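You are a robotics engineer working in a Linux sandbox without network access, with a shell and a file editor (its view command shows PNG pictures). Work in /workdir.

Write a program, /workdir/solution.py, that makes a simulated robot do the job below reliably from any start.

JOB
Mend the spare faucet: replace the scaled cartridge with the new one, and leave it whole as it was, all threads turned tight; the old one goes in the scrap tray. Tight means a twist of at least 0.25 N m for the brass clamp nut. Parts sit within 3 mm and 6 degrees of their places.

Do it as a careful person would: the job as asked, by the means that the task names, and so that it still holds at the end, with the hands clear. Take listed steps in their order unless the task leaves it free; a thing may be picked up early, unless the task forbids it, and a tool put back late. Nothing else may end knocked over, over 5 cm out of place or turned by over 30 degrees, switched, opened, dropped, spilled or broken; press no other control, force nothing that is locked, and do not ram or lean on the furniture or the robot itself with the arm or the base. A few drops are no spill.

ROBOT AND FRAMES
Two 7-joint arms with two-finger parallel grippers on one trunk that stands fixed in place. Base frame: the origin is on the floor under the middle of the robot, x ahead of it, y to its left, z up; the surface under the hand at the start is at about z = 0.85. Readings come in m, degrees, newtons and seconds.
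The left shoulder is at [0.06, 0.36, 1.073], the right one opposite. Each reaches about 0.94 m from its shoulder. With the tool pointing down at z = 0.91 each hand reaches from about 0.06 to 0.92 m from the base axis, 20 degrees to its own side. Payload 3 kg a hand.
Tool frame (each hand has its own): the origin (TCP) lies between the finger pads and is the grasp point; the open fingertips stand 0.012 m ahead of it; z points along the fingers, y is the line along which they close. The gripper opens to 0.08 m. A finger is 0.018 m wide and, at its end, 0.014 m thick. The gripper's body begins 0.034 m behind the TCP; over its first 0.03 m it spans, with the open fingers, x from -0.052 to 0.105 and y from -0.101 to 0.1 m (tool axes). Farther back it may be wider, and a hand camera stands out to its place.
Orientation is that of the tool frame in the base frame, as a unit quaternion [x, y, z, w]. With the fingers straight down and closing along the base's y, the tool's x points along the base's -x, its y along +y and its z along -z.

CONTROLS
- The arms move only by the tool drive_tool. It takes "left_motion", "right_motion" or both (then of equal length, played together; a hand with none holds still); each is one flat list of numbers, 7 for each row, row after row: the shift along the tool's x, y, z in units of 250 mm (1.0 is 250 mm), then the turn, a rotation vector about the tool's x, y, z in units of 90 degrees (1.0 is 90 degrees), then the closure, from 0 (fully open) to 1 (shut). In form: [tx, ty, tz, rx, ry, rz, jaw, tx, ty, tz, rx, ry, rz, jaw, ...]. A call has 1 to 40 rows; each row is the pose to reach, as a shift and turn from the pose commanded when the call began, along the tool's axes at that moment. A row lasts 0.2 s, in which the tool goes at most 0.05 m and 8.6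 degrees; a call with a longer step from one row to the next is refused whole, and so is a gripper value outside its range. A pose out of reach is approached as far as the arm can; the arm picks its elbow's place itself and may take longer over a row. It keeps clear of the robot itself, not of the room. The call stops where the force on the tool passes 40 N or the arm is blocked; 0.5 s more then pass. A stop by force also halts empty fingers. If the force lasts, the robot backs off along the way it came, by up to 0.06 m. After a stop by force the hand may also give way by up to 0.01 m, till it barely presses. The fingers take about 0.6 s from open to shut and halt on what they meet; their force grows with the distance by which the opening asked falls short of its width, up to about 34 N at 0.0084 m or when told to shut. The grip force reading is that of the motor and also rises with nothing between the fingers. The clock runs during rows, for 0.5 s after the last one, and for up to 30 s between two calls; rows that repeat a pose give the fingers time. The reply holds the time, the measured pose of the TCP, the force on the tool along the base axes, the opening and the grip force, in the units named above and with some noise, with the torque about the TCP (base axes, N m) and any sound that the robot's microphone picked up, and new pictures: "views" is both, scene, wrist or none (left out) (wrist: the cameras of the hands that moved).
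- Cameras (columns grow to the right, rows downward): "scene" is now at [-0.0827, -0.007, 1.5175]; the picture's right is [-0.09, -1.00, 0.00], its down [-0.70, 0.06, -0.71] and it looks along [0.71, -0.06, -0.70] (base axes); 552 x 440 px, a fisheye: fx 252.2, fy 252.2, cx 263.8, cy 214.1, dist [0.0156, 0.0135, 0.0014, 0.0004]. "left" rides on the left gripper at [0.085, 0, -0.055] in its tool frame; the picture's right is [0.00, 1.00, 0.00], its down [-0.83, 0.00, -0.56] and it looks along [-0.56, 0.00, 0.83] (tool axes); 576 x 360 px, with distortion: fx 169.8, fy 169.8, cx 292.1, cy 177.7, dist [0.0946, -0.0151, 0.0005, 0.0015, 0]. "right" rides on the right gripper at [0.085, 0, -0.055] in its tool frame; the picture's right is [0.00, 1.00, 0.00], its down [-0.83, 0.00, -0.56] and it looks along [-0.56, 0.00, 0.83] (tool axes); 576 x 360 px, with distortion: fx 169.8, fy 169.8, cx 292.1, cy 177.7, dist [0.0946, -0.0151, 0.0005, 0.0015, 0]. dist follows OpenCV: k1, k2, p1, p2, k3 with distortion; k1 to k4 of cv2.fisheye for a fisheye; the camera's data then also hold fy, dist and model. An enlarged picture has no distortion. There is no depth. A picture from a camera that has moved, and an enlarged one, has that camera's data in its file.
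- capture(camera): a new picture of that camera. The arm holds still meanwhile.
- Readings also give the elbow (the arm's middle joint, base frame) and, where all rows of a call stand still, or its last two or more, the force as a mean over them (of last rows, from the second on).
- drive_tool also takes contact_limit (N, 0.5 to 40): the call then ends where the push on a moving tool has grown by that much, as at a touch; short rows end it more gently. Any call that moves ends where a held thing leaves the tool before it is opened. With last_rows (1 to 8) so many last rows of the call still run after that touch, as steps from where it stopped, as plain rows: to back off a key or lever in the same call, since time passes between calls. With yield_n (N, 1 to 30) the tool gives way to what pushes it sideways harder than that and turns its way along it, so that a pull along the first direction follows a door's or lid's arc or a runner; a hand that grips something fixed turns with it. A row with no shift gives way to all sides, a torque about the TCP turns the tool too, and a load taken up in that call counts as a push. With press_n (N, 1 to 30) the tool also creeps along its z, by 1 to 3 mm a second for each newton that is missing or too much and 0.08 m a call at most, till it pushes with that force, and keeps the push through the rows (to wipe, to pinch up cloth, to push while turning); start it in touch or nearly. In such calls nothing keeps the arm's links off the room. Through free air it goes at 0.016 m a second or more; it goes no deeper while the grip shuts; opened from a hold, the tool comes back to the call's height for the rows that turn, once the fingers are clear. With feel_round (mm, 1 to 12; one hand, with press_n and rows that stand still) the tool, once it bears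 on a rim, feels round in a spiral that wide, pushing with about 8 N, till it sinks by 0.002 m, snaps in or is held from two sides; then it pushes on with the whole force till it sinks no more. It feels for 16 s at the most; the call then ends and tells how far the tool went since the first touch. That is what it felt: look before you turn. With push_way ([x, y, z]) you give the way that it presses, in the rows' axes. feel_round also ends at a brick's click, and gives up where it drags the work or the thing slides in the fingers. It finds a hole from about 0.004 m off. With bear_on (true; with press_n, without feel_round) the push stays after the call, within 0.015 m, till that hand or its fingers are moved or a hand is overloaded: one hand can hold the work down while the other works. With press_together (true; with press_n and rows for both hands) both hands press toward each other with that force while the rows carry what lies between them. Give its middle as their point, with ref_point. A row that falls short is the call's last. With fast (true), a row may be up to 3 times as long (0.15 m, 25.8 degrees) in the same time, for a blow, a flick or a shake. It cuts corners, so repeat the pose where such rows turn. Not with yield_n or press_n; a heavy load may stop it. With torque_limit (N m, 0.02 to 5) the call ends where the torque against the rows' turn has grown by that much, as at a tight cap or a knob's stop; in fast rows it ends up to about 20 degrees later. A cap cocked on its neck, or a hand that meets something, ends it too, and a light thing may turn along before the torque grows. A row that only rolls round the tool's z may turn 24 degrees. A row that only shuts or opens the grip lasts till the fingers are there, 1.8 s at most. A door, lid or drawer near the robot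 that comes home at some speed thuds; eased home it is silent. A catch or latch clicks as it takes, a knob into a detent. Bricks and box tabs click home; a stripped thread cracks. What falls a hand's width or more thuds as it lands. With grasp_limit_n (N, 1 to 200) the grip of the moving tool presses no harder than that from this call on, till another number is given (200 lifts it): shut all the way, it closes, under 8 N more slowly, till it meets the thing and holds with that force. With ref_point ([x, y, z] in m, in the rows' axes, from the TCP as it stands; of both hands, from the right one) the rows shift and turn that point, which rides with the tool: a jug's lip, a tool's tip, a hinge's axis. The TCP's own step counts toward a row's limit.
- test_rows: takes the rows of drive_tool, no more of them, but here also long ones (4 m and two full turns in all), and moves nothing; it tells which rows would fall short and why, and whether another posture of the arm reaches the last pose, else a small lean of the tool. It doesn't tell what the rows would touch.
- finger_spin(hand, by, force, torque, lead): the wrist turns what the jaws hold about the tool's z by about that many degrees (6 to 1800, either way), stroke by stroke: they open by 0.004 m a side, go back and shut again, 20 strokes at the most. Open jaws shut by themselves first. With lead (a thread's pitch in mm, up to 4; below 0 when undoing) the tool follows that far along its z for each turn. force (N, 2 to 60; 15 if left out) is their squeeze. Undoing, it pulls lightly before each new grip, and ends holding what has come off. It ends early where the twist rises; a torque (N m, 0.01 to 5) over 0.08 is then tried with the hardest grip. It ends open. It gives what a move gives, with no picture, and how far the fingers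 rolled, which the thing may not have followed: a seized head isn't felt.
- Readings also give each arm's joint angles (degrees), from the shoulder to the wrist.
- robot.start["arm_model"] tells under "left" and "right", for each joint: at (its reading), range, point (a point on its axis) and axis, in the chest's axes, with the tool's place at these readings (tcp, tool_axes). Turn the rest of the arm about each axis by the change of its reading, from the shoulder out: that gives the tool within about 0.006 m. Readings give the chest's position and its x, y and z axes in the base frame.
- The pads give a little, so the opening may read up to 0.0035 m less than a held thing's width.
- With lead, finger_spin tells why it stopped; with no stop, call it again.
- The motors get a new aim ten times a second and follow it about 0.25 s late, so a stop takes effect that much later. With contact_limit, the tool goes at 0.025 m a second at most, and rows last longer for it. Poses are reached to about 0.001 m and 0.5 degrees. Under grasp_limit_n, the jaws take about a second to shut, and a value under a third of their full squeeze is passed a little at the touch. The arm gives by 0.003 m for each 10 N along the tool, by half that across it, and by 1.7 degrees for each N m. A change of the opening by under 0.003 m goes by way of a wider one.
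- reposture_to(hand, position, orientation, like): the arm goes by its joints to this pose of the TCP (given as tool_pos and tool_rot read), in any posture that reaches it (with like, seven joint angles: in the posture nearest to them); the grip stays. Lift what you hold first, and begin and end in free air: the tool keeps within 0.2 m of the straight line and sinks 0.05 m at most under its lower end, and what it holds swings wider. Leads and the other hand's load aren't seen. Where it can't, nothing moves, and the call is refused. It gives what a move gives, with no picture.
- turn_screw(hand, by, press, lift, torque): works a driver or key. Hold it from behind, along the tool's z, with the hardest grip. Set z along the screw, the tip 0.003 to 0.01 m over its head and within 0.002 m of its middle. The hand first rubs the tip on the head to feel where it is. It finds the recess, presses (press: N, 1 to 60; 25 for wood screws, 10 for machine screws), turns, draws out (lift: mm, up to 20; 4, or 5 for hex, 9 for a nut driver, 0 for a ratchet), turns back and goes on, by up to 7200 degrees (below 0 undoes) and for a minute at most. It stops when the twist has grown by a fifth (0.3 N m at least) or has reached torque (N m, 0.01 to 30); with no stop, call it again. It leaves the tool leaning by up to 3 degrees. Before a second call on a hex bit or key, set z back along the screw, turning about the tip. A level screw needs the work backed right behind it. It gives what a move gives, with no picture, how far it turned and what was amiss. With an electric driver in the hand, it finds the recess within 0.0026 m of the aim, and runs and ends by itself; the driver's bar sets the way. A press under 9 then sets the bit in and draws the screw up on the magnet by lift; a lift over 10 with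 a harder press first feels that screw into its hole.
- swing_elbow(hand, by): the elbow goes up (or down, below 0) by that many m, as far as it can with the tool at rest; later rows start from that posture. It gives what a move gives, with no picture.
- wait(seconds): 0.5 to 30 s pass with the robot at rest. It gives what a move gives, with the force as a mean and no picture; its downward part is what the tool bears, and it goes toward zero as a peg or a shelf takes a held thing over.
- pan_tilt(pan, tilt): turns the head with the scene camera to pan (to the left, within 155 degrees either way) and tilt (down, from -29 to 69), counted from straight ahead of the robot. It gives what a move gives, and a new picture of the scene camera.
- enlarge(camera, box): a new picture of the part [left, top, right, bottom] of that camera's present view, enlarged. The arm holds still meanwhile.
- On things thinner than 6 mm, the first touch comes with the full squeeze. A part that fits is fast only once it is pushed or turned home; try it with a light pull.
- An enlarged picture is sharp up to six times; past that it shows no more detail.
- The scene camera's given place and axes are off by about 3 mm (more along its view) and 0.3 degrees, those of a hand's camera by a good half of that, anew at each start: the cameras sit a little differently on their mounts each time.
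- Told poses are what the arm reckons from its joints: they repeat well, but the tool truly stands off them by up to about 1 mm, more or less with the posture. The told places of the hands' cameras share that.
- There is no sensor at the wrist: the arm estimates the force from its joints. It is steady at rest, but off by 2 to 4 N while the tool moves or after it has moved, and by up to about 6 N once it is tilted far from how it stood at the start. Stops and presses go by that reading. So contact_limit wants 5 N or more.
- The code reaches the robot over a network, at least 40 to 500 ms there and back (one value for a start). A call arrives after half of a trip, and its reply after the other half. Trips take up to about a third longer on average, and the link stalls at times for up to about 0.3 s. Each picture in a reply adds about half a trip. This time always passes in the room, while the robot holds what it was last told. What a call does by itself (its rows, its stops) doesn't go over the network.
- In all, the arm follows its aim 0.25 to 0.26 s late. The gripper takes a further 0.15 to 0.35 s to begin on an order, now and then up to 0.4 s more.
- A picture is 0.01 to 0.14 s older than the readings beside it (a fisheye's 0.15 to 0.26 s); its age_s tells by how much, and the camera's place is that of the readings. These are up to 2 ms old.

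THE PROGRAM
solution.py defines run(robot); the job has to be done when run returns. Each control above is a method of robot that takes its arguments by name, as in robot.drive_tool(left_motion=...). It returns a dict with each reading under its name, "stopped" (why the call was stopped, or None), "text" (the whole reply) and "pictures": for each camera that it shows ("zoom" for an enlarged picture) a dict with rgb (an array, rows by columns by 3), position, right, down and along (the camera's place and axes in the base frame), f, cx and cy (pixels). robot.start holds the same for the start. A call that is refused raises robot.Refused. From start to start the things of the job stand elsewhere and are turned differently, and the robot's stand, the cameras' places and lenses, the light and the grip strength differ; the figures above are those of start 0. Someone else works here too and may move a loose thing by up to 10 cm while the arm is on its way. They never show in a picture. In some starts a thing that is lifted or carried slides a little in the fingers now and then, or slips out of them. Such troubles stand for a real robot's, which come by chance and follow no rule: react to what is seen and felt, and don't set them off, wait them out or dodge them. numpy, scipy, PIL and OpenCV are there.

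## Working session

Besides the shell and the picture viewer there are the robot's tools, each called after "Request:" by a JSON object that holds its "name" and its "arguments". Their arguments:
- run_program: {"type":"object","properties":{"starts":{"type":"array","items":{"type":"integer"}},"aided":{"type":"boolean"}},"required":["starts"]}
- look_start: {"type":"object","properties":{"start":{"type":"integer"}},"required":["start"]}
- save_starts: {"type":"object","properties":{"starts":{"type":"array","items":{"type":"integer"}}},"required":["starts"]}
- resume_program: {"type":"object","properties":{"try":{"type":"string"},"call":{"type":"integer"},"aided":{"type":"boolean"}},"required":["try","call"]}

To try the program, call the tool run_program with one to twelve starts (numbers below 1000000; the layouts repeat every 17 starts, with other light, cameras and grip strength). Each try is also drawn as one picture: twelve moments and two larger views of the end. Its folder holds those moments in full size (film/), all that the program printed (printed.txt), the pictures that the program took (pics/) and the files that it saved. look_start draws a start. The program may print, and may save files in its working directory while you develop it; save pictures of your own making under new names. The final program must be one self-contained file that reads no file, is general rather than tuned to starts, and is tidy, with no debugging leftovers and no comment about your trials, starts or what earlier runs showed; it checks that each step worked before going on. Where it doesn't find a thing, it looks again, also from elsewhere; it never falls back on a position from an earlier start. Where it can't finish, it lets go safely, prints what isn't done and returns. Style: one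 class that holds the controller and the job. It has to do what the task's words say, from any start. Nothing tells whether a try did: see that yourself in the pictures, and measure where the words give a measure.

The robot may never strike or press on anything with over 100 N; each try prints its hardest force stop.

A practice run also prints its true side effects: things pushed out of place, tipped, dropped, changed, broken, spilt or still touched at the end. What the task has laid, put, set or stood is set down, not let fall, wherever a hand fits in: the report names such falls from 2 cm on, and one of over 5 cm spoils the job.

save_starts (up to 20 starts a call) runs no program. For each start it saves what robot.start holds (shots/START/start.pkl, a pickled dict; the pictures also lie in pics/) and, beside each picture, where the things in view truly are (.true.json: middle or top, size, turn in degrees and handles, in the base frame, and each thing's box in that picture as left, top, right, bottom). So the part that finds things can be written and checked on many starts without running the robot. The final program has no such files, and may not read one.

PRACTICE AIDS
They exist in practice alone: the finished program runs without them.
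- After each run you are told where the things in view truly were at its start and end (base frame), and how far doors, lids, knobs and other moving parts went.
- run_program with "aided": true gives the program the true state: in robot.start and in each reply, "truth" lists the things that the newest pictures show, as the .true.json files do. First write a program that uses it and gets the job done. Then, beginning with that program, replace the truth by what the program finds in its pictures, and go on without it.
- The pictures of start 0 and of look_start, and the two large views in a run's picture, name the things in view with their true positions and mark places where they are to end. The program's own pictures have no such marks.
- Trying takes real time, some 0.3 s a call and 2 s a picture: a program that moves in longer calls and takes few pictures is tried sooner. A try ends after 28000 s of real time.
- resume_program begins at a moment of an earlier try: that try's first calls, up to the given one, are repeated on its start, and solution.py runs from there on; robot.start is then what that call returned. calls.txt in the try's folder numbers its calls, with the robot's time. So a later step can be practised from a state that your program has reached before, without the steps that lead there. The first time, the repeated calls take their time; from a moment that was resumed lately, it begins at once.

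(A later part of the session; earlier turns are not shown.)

View /workdir/v/a.png

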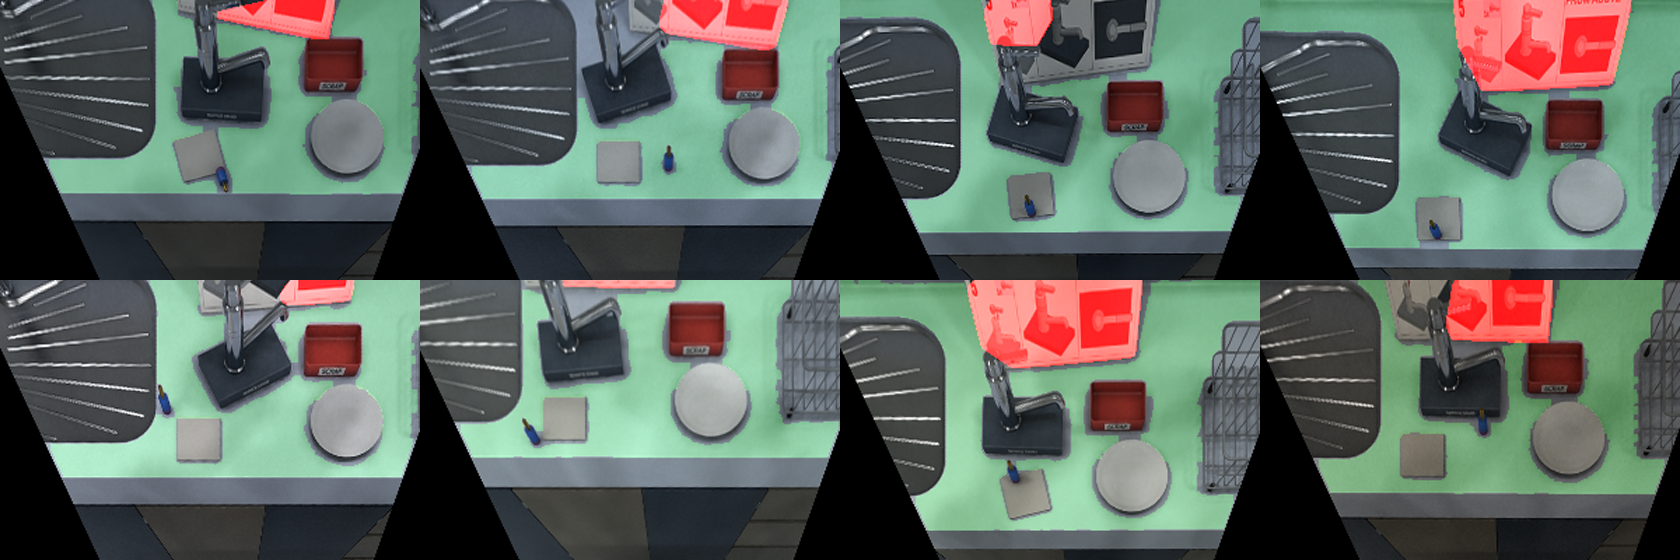

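```bash
cd /workdir; ls; wc -l src/*
```

```text
exp
pics
runs
shots
solution.py
src
start0
tools
v
  160 src/a_head.py
  303 src/b_vision.py
  830 src/c_class.py
   65 src/dev.py
   32 src/v0.py
 1390 total
```

```bash
cd /workdir; cat src/a_head.py
```

```text
"""Replace the cartridge of the spare faucet.

Lever, cover and clamp nut come off and are set down on bare counter, the scaled
cartridge goes into the scrap tray, and the faucet is built up again round the new one.
Things are located by fitting the edges of their shapes to enlarged pictures.
A pose is a pair (rotation matrix, position in m); a part's origin is the middle of its foot.
"""
from itertools import product
from types import SimpleNamespace as Record

import cv2
import numpy as np
from scipy.spatial.transform import Rotation

COUNTER = 0.85
AHEAD, LEFT, UP = np.eye(3)
FINGERS_DOWN = np.diag([-1.0, 1.0, -1.0])
SIDE = {"left": 1, "right": -1}
OTHER = {"left": "right", "right": "left"}

LEVER, COVER, NUT, OLD, NEW = "lever", "chrome cover", "clamp nut", "scaled cartridge", "new cartridge"
BODY, TRAY = "faucet body", "scrap tray"
PLAIN, BRASS, BLUE, RED = range(4)

# Shapes in mm. drums: (radius, foot, top, colour); rings: (radius, height, weight);
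# bars: (middle, half size, rise in degrees, bevel, weight).
CARTRIDGE_RINGS = [(3.95, 60, 1.5), (4.9, 58.5, 0.5), (4.8, 35.5, 1), (12.3, 35.3, 1), (12.2, 0.5, 1)]
SHAPES = {
    BODY: dict(drums=[(29, 25, 28, PLAIN), (24.4, 28, 106.8, PLAIN), (16.45, 107, 113.4, BRASS)],
               rings=[(28.1, 30, 0.2), (24.4, 106.9, 1), (16.5, 107.5, 0.5), (16.45, 113.45, 0.5),
                      (15.35, 115.3, 1), (13.9, 115.3, 1), (12.9, 114.2, 1)],
               bars=[((30, 0, 12), (110, 70, 11.8), 0, 0, 0.2), ((88, 0, 80), (66, 10.5, 10.5), 14, 0, 0)]),
    OLD: dict(drums=[(12.55, 0, 35.3, PLAIN), (4.9, 35.5, 58.5, BRASS)], rings=CARTRIDGE_RINGS),
    NEW: dict(drums=[(12.4, 0, 35.3, BLUE), (4.9, 35.5, 58.5, BRASS)], rings=CARTRIDGE_RINGS),
    NUT: dict(drums=[(20.5, 0, 28.5, BRASS)],
              rings=[(6.8, 29.2, 1.5), (20.47, 28.5, 1), (20.7, 11.8, 0.3), (20.5, 0.7, 1), (17, 0, 1)]),
    COVER: dict(drums=[(24.4, 0, 30.7, PLAIN), (19.8, 30.7, 35.1, PLAIN)],
                rings=[(6.9, 35.2, 1.5), (19.85, 35.2, 1), (24.37, 30.7, 1), (24.35, 0.35, 0.5), (21.5, 0, 1)]),
    LEVER: dict(drums=[(17.85, 0, 22, PLAIN), (13.9, 22, 26, PLAIN)],
                rings=[(13.9, 26.15, 1.5), (17.87, 22.1, 1.5), (17.8, 0.4, 0.7), (5.2, 0, 1.5)],
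                bars=[((47, 0, 22.9), (32.5, 9, 4.4), 9, 2, 0.3)]),
    TRAY: dict(bars=[((0, y, 15), (75, 1.5, 15), 0, 0, 0) for y in (-53.5, 53.5)]
               + [((x, 0, 15), (1.5, 55, 15), 0, 0, 0) for x in (-73.5, 73.5)]),
}

# home: height of the mounted part's foot over the counter; entry: how far over that it first meets the faucet;
# hold, waist: grasp points over its foot for an upright and for a slanting grip; colour: what gives it away.
PARTS = {
    LEVER: Record(home=0.1423, entry=0.015, width=0.0357, hold=0.0155, waist=0.013, colour=PLAIN,
                  middle=np.array([0.025, 0, 0.016])),
    COVER: Record(home=0.1071, entry=0.031, width=0.0488, hold=0.021, waist=0.018, colour=PLAIN, middle=UP * 0.018),
    NUT: Record(home=0.108, entry=0.025, width=0.041, hold=0.018, waist=0.017, colour=BRASS, middle=UP * 0.015),
    OLD: Record(home=0.097, entry=0.019, width=0.0248, hold=0.0325, waist=0.026, colour=BRASS, middle=UP * 0.028),
    NEW: Record(home=0.097, entry=0.019, width=0.0248, hold=0.0325, waist=0.026, colour=BLUE, middle=UP * 0.028),
}

CELL = 0.004
GRID = np.dstack(np.meshgrid(np.arange(0.2, 1.0, CELL), np.arange(-0.5, 0.7, CELL), [COUNTER], indexing="ij"))
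WORK_BAND = (GRID[..., 0] > 0.52) & (GRID[..., 0] < 0.8)
DIRECTIONS = 12
CONVINCING = 0.5

WIDEST = 0.08
THREAD_PITCH = 0.0015
THREAD_LENGTH = 0.0045
TIGHT = 0.25
STANDOFF = 0.07
REST = {"left": (0.45, 0.45, 1.22), "right": (0.47, -0.43, 1.22)}
LOOKOUTS = [(0.55, 0.08, 1.2), (0.6, 0.38, 1.2), (0.45, -0.12, 1.2)]


def turn(axis, degrees):
    return Rotation.from_rotvec(np.multiply(axis, degrees), degrees=True).as_matrix()


def rotation_vector(rotation):
    return Rotation.from_matrix(rotation).as_rotvec(degrees=True)


def length(vectors):
    return np.linalg.norm(vectors, axis=-1)


def unit(vectors):
    return vectors / (length(vectors)[..., None] + 1e-12)


def heading(vector):
    return np.degrees(np.arctan2(vector[1], vector[0]))


def lean(vector):
    """Angle between a unit vector and the upward direction."""
    return np.degrees(np.arccos(np.clip(vector[2], -1, 1)))


def wrap(degrees):
    return (degrees + 180) % 360 - 180


def chain(outer, inner):
    return outer[0] @ inner[0], outer[1] + outer[0] @ inner[1]


def invert(pose):
    return pose[0].T, -pose[0].T @ pose[1]


def raised(pose, height):
    return pose[0], pose[1] + UP * height


def outward(pose, points):
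    return points @ pose[0].T + pose[1]


def inward(pose, points):
    return (points - pose[1]) @ pose[0]


def circle(count):
    angles = np.arange(count) * 2 * np.pi / count
    return np.c_[np.cos(angles), np.sin(angles), np.zeros(count)]


def camera_pose(picture):
    return np.array([picture[key] for key in ("right", "down", "along")]).T, np.array(picture["position"], float)


def righting(vector):
    """The smallest rotation that brings a unit vector upright."""
    return turn(unit(np.cross(vector, UP) + 1e-9 * AHEAD), lean(vector))


def pointing_down(yaw, tilt=0):
    """Tool orientation whose camera looks toward yaw; a tilt above zero lowers the camera's side."""
    return turn(UP, yaw) @ turn(LEFT, -tilt) @ FINGERS_DOWN


def swing_and_yaw(rotation):
    """A tool orientation as the lean of its fingers (a rotation vector) and its yaw."""
    upright = righting(-rotation[:, 2])
    return rotation_vector(upright.T), heading(-(upright @ rotation)[:, 0])


def withdrawn(tool, distance):
    return tool[0], tool[1] - distance * tool[0][:, 2]


def lattice(*spans):
    """Points that fill a box given by its spans in mm."""
    axes = [np.linspace(low, high, int(np.ceil(abs(high - low) / 15)) + 1) for low, high in spans]
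    return np.array(list(product(*axes))) / 1000


FINGER = np.vstack([lattice((-9, 9), (0, 14), (-12, 12)), lattice((-12, 12), (12, 27), (-34, -22))])
HAND = np.vstack([lattice((-14, 14), (-93, 93), (-34, -34)), lattice((-20, 20), (-100, 100), (-60, -45)),
                  lattice((-52, -30), (-17, 17), (-75, -45)), lattice((75, 95), (-17, 17), (-48, -48)),
                  lattice((60, 105), (-17, 17), (-75, -60)), lattice((-22, 22), (-100, 100), (-100, -100))])
```

```bash
cd /workdir; cat src/b_vision.py
```

```text
def build_shape(*names):
    """Solids, edge samples and colour samples of one part, or of the body with parts mounted on it."""
    drums, bars, edges, paint = [], [], [], []
    for name in names:
        foot = PARTS[name].home * 1000 if BODY in names and name != BODY else 0
        for radius, low, high, colour in SHAPES[name].get("drums", []):
            drums.append(np.array([radius, foot + low, foot + high]) / 1000)
            bands = [(radius, z) for z in np.arange(high - 3, low + 6, -7)]
            bands += [(0.75 * radius, high), (0.92 * radius, low)] * (name != BODY)
            paint += [[*(r * way + UP * (foot + z)), colour] for r, z in bands for way in circle(int(r))]
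        for radius, height, weight in SHAPES[name].get("rings", []):
            edges += [[*(radius * way + UP * (foot + height)), *np.cross(UP, way), weight]
                      for way in circle(int(3 * radius) + 6)]
        for middle, half, rise, bevel, weight in SHAPES[name].get("bars", []):
            pose = turn(LEFT, -rise), np.add(middle, UP * foot)
            bars.append(((pose[0], pose[1] / 1000), (np.array(half) - bevel / 2) / 1000))
            for along, first, second in product(range(3 * (weight > 0)), (-1, 1), (-1, 1)):
                way, one, two = np.roll(np.eye(3), -along, axis=0)
                for inset in [first * one, second * two][:1 + (bevel > 0)]:
                    corner = (first * one + second * two) * half - bevel * inset
                    edges += [[*outward(pose, corner + way * t), *(pose[0] @ way), 3 * weight]
                              for t in np.arange(3 - half[along], half[along] - 2, 6)]
    edges, paint = np.reshape(edges, (-1, 7)), np.reshape(paint, (-1, 4))
    return Record(drums=drums, bars=bars, points=edges[:, :3] / 1000, tangents=edges[:, 3:6], weights=edges[:, 6],
                  spots=paint[:, :3] / 1000, colours=paint[:, 3].astype(int))


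def distance_to(shape, pose, points):
    """Distance of points from a shape, below zero inside it."""
    local = inward(pose, points)
    across = length(local[..., :2])
    excesses = [np.stack([across - radius, abs(local[..., 2] - (low + high) / 2) - (high - low) / 2], -1)
                for radius, low, high in shape.drums]
    excesses += [abs(inward(frame, local)) - half for frame, half in shape.bars]
    return np.min([length(np.maximum(e, 0)) + np.minimum(e.max(-1), 0) for e in excesses], axis=0)


def log_colours(picture):
    return cv2.GaussianBlur(np.log(picture["rgb"].astype(np.float32) + 20), (0, 0), 1.1)


def colour_cast(picture):
    logs = log_colours(picture)[picture["rgb"].min(2) > 50]
    return np.median(logs - logs.mean(1, keepdims=True), axis=0)


def make_view(picture, eye, cast, screens=()):
    """A picture with its camera, its gradients in units of its grain, and the colour class of each pixel."""
    red, green, blue = cv2.split(log_colours(picture) - cast)
    tones = np.dstack([(red + green + blue) / 3, 0.7 * (red - blue)])
    slopes = np.dstack([cv2.Sobel(tones, cv2.CV_32F, 1, 0), cv2.Sobel(tones, cv2.CV_32F, 0, 1)]) / 8
    colours = np.select([(red - green > 0.4) & (green - blue < 0.3), (red - blue > 0.33) & (green - blue > 0.2),
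                         (blue - red > 0.45) & (blue - green > 0.2)], [RED, BRASS, BLUE], PLAIN)
    return Record(tones=tones, slopes=slopes / max(np.median(length(slopes)), 0.003), colours=colours.astype(np.uint8),
                  eye=eye, axes=np.array([picture[key] for key in ("right", "down", "along")]), focal=picture["f"],
                  centre=np.array([picture["cx"], picture["cy"]]), screens=list(screens), maps={})


def project(view, points):
    seen = (points - view.eye) @ view.axes.T
    return view.centre + view.focal * seen[..., :2] / np.maximum(seen[..., 2:], 1e-3)


def sample(image, pixels, mode=cv2.INTER_LINEAR):
    return cv2.remap(image, pixels.astype(np.float32), None, mode)


def behind_bar(frame, half, points, eye):
    start = inward(frame, points)
    ray = inward(frame, eye) - start + 1e-12
    near, far = (-half - start) / ray, (half - start) / ray
    return np.maximum(np.minimum(near, far).max(-1), 0) < np.minimum(np.maximum(near, far).min(-1), 1)


def in_sight(view, points):
    """Which points lie in the picture and are not hidden by the shapes known to stand in the view."""
    pixels = project(view, points)
    seen = ((pixels > 3) & (pixels < np.array(view.colours.shape[::-1]) - 4)).all(-1)
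    for shape, pose in view.screens:
        seen &= exposed(shape, inward(pose, points).reshape(-1, 3), inward(pose, view.eye)).reshape(seen.shape)
    return seen


def exposed(shape, points, eye, skin=3e-4):
    """Which points a shape does not hide from the eye, all in the shape's own frame."""
    ray = eye - points + 1e-12
    nearest = -(points * ray)[:, :2].sum(1) / (ray[:, :2] ** 2).sum(1)
    hidden = np.zeros(len(points), bool)
    for radius, low, high in shape.drums:
        ends = (np.array([[low + skin], [high - skin]]) - points[:, 2]) / ray[:, 2]
        enter, leave = np.maximum(ends.min(0), 0), ends.max(0)
        closest = points + np.clip(nearest, enter, leave)[:, None] * ray
        hidden |= (leave > enter) & (length(closest[:, :2]) < radius - skin)
    for frame, half in shape.bars:
        hidden |= behind_bar(frame, half - skin, points, eye)
    return ~hidden


def outline(view, shape, pose):
    """Points, picture directions and weights of the edges that a shape turns toward a camera."""
    eye = inward(pose, view.eye)
    points, tangents, weights = [shape.points], [shape.tangents], [shape.weights]
    for (radius, low, high), side in product(shape.drums, (-1, 1)):
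        if length(eye[:2]) > 1.2 * radius:
            angle = np.arctan2(eye[1], eye[0]) + side * np.arccos(radius / length(eye[:2]))
            heights = np.arange(low + 0.003, high - 0.002, 0.003)
            points.append(radius * np.array([np.cos(angle), np.sin(angle), 0]) + np.outer(heights, UP))
            tangents.append(np.outer(np.ones(len(heights)), UP))
            weights.append(np.full(len(heights), length(unit(eye - UP * high)[:2])))
    points, tangents, weights = map(np.concatenate, (points, tangents, weights))
    keep = exposed(shape, points, eye)
    points, tangents = outward(pose, points[keep]), tangents[keep] @ pose[0].T
    return points, unit(project(view, points + 1e-4 * tangents) - project(view, points)), weights[keep]


def colour_match(view, shape, pose, shifts):
    """Share of a shape's surface that has the right colour, for each shift of its pose."""
    keep = exposed(shape, shape.spots, inward(pose, view.eye))
    spots = outward(pose, shape.spots[keep]) + shifts[:, None]
    seen = in_sight(view, spots) if len(shifts) == 1 else np.ones(spots.shape[:2], bool)
    right = sample(view.colours, project(view, spots), cv2.INTER_NEAREST) == shape.colours[keep]
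    return (right & seen).sum(1) / np.maximum(seen.sum(1), 1)


def find_edges(view, shape, pose, reach):
    """For each visible edge sample: its point, normal, weight, and the gap to and strength of the picture's edge."""
    points, along, weights = outline(view, shape, pose)
    seen = in_sight(view, points)
    across = along[:, ::-1] * [-1, 1]
    steps = np.arange(-reach - 0.5, reach + 0.6, 0.5)
    track = project(view, points)[:, None] + steps[:, None] * across[:, None]
    slopes = sum(sample(view.slopes, track + k * along[:, None]) for k in (-2.5, 0, 2.5)) / 3
    rise, skew = (length(slopes[..., :2] * way[:, None, :1] + slopes[..., 2:] * way[:, None, 1:])
                  for way in (across, along))
    before, here, after = rise[:, :-2], rise[:, 1:-1], rise[:, 2:]
    clean = np.maximum(here - 2 * skew[:, 1:-1], 0) ** 2 * ((here > before) & (here >= after))
    strength = clean / (clean + 2)
    gaps = steps[1:-1] + np.clip(0.25 * (before - after) / np.minimum(before - 2 * here + after, -1e-6), -0.5, 0.5)
    best = np.arange(len(points)), np.argmax(strength * np.exp(-(steps[1:-1] / reach) ** 2), axis=1)
    return points, across, weights * seen, gaps[best], strength[best]


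def agreement(views, shape, pose):
    """How well the pictures bear out a shape at a pose, from 0 to 1."""
    marks = []
    for view in views:
        points, _, weights, _, strength = find_edges(view, shape, pose, 1.5)
        colour = colour_match(view, shape, pose, np.zeros((1, 3)))[0]
        marks.append(weights @ strength / max(weights.sum(), 0.35 * len(points)) * min(1, colour / 0.7) ** 2)
    return float(np.mean(marks))


def refine(views, shape, pose, spread, frame=np.eye(3), reaches=(8, 6, 4, 3, 2, 2)):
    """Pull a pose onto the pictures' edges. spread: how far it may shift (m) and turn (degrees) in frame's axes."""
    scale = np.kron(np.eye(2), frame) * np.r_[spread[:3], np.radians(spread[3:])]
    moved = np.zeros(6)
    for reach in reaches:
        rows, gaps, trust = [], [], []
        for view in views:
            points, across, weights, gap, strength = find_edges(view, shape, pose, reach)
            seen = (points - view.eye) @ view.axes.T
            pull = view.focal / seen[:, 2:] * np.c_[across, -(across * seen[:, :2]).sum(1) / seen[:, 2]] @ view.axes
            rows.append(np.c_[pull, np.cross(points - pose[1], pull)] @ scale)
            gaps.append(gap)
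            trust.append(weights * strength)
        rows, gaps, trust = map(np.concatenate, (rows, gaps, trust))
        step = np.zeros(6)
        for _ in range(4):
            weighted = rows.T * trust / (1 + ((gaps - rows @ step) / (0.35 * reach)) ** 2) ** 2 / reach ** 2
            step = np.linalg.solve(weighted @ rows + np.eye(6), weighted @ gaps - moved)
        moved += step
        step = scale @ step
        pose = Rotation.from_rotvec(step[3:]).as_matrix() @ pose[0], pose[1] + step[:3]
    return pose


def direction_maps(view, slack):
    """For each edge direction, how strongly such an edge passes within slack pixels."""
    gx, gy = view.slopes[..., :2], view.slopes[..., 2:]
    cosine, sine = (gy * gy - gx * gx).sum(2), -2 * (gx * gy).sum(2)
    cosine, sine = (cv2.GaussianBlur(layer, (0, 0), 1) for layer in (cosine, sine))
    energy = np.hypot(cosine, sine) + 1e-6
    disc = cv2.getStructuringElement(cv2.MORPH_ELLIPSE, (2 * slack + 1,) * 2)
    maps = np.array([cv2.dilate(np.maximum((cosine * c + sine * s) / energy, 0) ** 6 * energy / (energy + 6), disc)
                     for c, s, _ in circle(DIRECTIONS).astype(np.float32)])
    maps = np.array([cv2.GaussianBlur(layer, (0, 0), 0.5 * slack) for layer in maps - 0.7 * maps.mean(0)])
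    maps[:, [0, -1]] = maps[:, :, [0, -1]] = 0
    return maps


def search(views, shape, poses, radius, spread, frame=np.eye(3), pitch=0.002, tries=6):
    """Best (agreement, pose) of a shape near any of the poses, shifted in the plane of frame's first two axes."""
    steps = np.arange(-int(radius / pitch), int(radius / pitch) + 1) * pitch
    shifts = np.array([(x, y, 0) for x in steps for y in steps if np.hypot(x, y) <= radius + 1e-6]) @ frame.T
    marks = np.zeros((len(poses), len(shifts)))
    for view in views:
        middle = outward(poses[0], np.median(shape.points, axis=0))
        slack = max(1, round(0.4 * pitch * view.focal / length(middle - view.eye)))
        if slack not in view.maps:
            view.maps[slack] = direction_maps(view, slack)
        maps = view.maps[slack]
        for mark, pose in zip(marks, poses):
            points, along, weights = outline(view, shape, pose)
            layers = np.round(heading(along.T) * DIRECTIONS / 180).astype(int) % DIRECTIONS
            pixels = (project(view, points + shifts[:, None]) + 0.5).astype(int)
            hits = maps[layers, pixels[..., 1].clip(0, maps.shape[1] - 1), pixels[..., 0].clip(0, maps.shape[2] - 1)]
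            mark += hits @ weights / weights.sum() + 0.4 * colour_match(view, shape, pose, shifts)
    found = []
    for _ in range(tries):
        which, where = np.unravel_index(marks.argmax(), marks.shape)
        marks[which, length(shifts - shifts[where]) < 1.5 * pitch] = -np.inf
        pose = refine(views, shape, (poses[which][0], poses[which][1] + shifts[where]), spread, frame)
        found.append((agreement(views, shape, pose), pose))
    return max(found, key=lambda entry: entry[0])



def seen_from_above(view, image, height=0.0):
    """An image of the view laid out on the grid at a height over the counter, and which cells it shows."""
    points = GRID + UP * height
    return sample(image.astype(np.float32), project(view, points)), in_sight(view, points)


def on_grid(layer, points):
    cells = np.round((points[..., :2] - GRID[0, 0, :2]) / CELL).astype(int)
    return layer[cells[..., 0].clip(0, layer.shape[0] - 1), cells[..., 1].clip(0, layer.shape[1] - 1)]


def room_within(mask):
    """Distance of each cell of a mask from its border."""
    return cv2.distanceTransform(np.pad(mask, 1).astype(np.uint8), cv2.DIST_L2, 5)[1:-1, 1:-1] * CELL


def peaks(layer, least, apart, count):
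    """Grid points of the highest separate maxima of a layer."""
    layer, found = layer.copy(), []
    while len(found) < count and layer.max() > least:
        found.append(GRID[np.unravel_index(layer.argmax(), layer.shape)])
        layer[length(GRID - found[-1]) < apart] = -np.inf
    return found


def dark_slabs(view):
    """Middles and headings of dark rectangles of the size of the faucet's stand on the counter, likeliest first."""
    light, shown = seen_from_above(view, np.where(view.colours == RED, 9, view.tones[..., 0]), 0.012)
    darkness = shown * np.clip((np.percentile(light[shown], 75) - light - 0.2) / 0.4, 0, 1)
    bare = bare_counter(view).astype(np.float32)
    half = np.array(SHAPES[BODY]["bars"][0][1][:2]) / 1000
    offsets = GRID[:85, :85] - GRID[42, 42]
    headings, marks = np.arange(0, 180, 5), []
    for yaw in headings:
        outside = (abs(offsets @ turn(UP, yaw))[..., :2] - half).max(-1)
        inner, outer = (outside > -0.04) & (outside < 0.006), (outside > 0.012) & (outside < 0.04)
        marks.append(cv2.filter2D(darkness, -1, inner / inner.sum() - 0.5 * outer / outer.sum())
                     + np.minimum(cv2.filter2D(bare, -1, outer / outer.sum()) - 0.4, 0))
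    return [(spot, headings[on_grid(np.argmax(marks, 0), spot)]) for spot in peaks(np.max(marks, 0), 0.45, 0.15, 2)]


def red_tray(view, height):
    """Pose of the largest red patch, if it has the tray's size."""
    red, shown = seen_from_above(view, view.colours == RED, height)
    patches, _ = cv2.findContours(((red > 0.5) & shown).astype(np.uint8).T.copy(), cv2.RETR_EXTERNAL,
                                  cv2.CHAIN_APPROX_NONE)
    if not patches:
        return None
    middle, sides, angle = cv2.minAreaRect(max(patches, key=cv2.contourArea))
    if not (0.095 < min(sides) * CELL < 0.165 and 0.135 < max(sides) * CELL < 0.185):
        return None
    return turn(UP, angle + 90 * (sides[1] > sides[0])), GRID[0, 0] + np.r_[middle, 0] * CELL


def surface_tones(view):
    """Which cells show a smooth surface, and each cell's lightness and warmth against the counter's."""
    tones, shown = seen_from_above(view, view.tones)
    tones[~shown] = np.median(tones[shown], axis=0)
    steps = length(np.dstack([cv2.Sobel(tones, cv2.CV_32F, 1, 0), cv2.Sobel(tones, cv2.CV_32F, 0, 1)])) / 8
    smooth = shown & (steps < 0.035)
    seeds = tones[smooth & WORK_BAND]
    tones -= np.median(seeds[seeds[:, 0] > np.percentile(seeds[:, 0], 75) - 0.3], axis=0)
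    return smooth, tones[..., 0], cv2.blur(tones[..., 1], (3, 3))


def bare_counter(view):
    """Cells that show the counter's own surface."""
    smooth, light, warmth = surface_tones(view)
    alike = smooth & (abs(light) < 0.4) & (abs(warmth) < 0.045)
    _, labels = cv2.connectedComponents((room_within(alike) > 1.5 * CELL).astype(np.uint8), connectivity=4)
    counts = np.bincount(labels[WORK_BAND], minlength=labels.max() + 1)
    return cv2.dilate(((counts[labels] > 100) & (labels > 0)).astype(np.uint8), np.ones((5, 5))) > 0


def paper_beyond(view, distance):
    """Cells covered by the leaflet: the largest sheet of light, warm paper farther off than the distance."""
    _, light, warmth = surface_tones(view)
    paper = room_within((light > -0.4) & (warmth > 0.08) & (warmth < 0.35) & (GRID[..., 0] > distance)) > 1.5 * CELL
    sheets, _ = cv2.findContours(cv2.dilate(paper.astype(np.uint8), np.ones((5, 5))), cv2.RETR_EXTERNAL,
                                 cv2.CHAIN_APPROX_SIMPLE)
    covered = np.zeros(paper.shape, np.uint8)
    if sheets:
        cv2.fillConvexPoly(covered, cv2.convexHull(max(sheets, key=cv2.contourArea)), 1)
    return covered > 0
```

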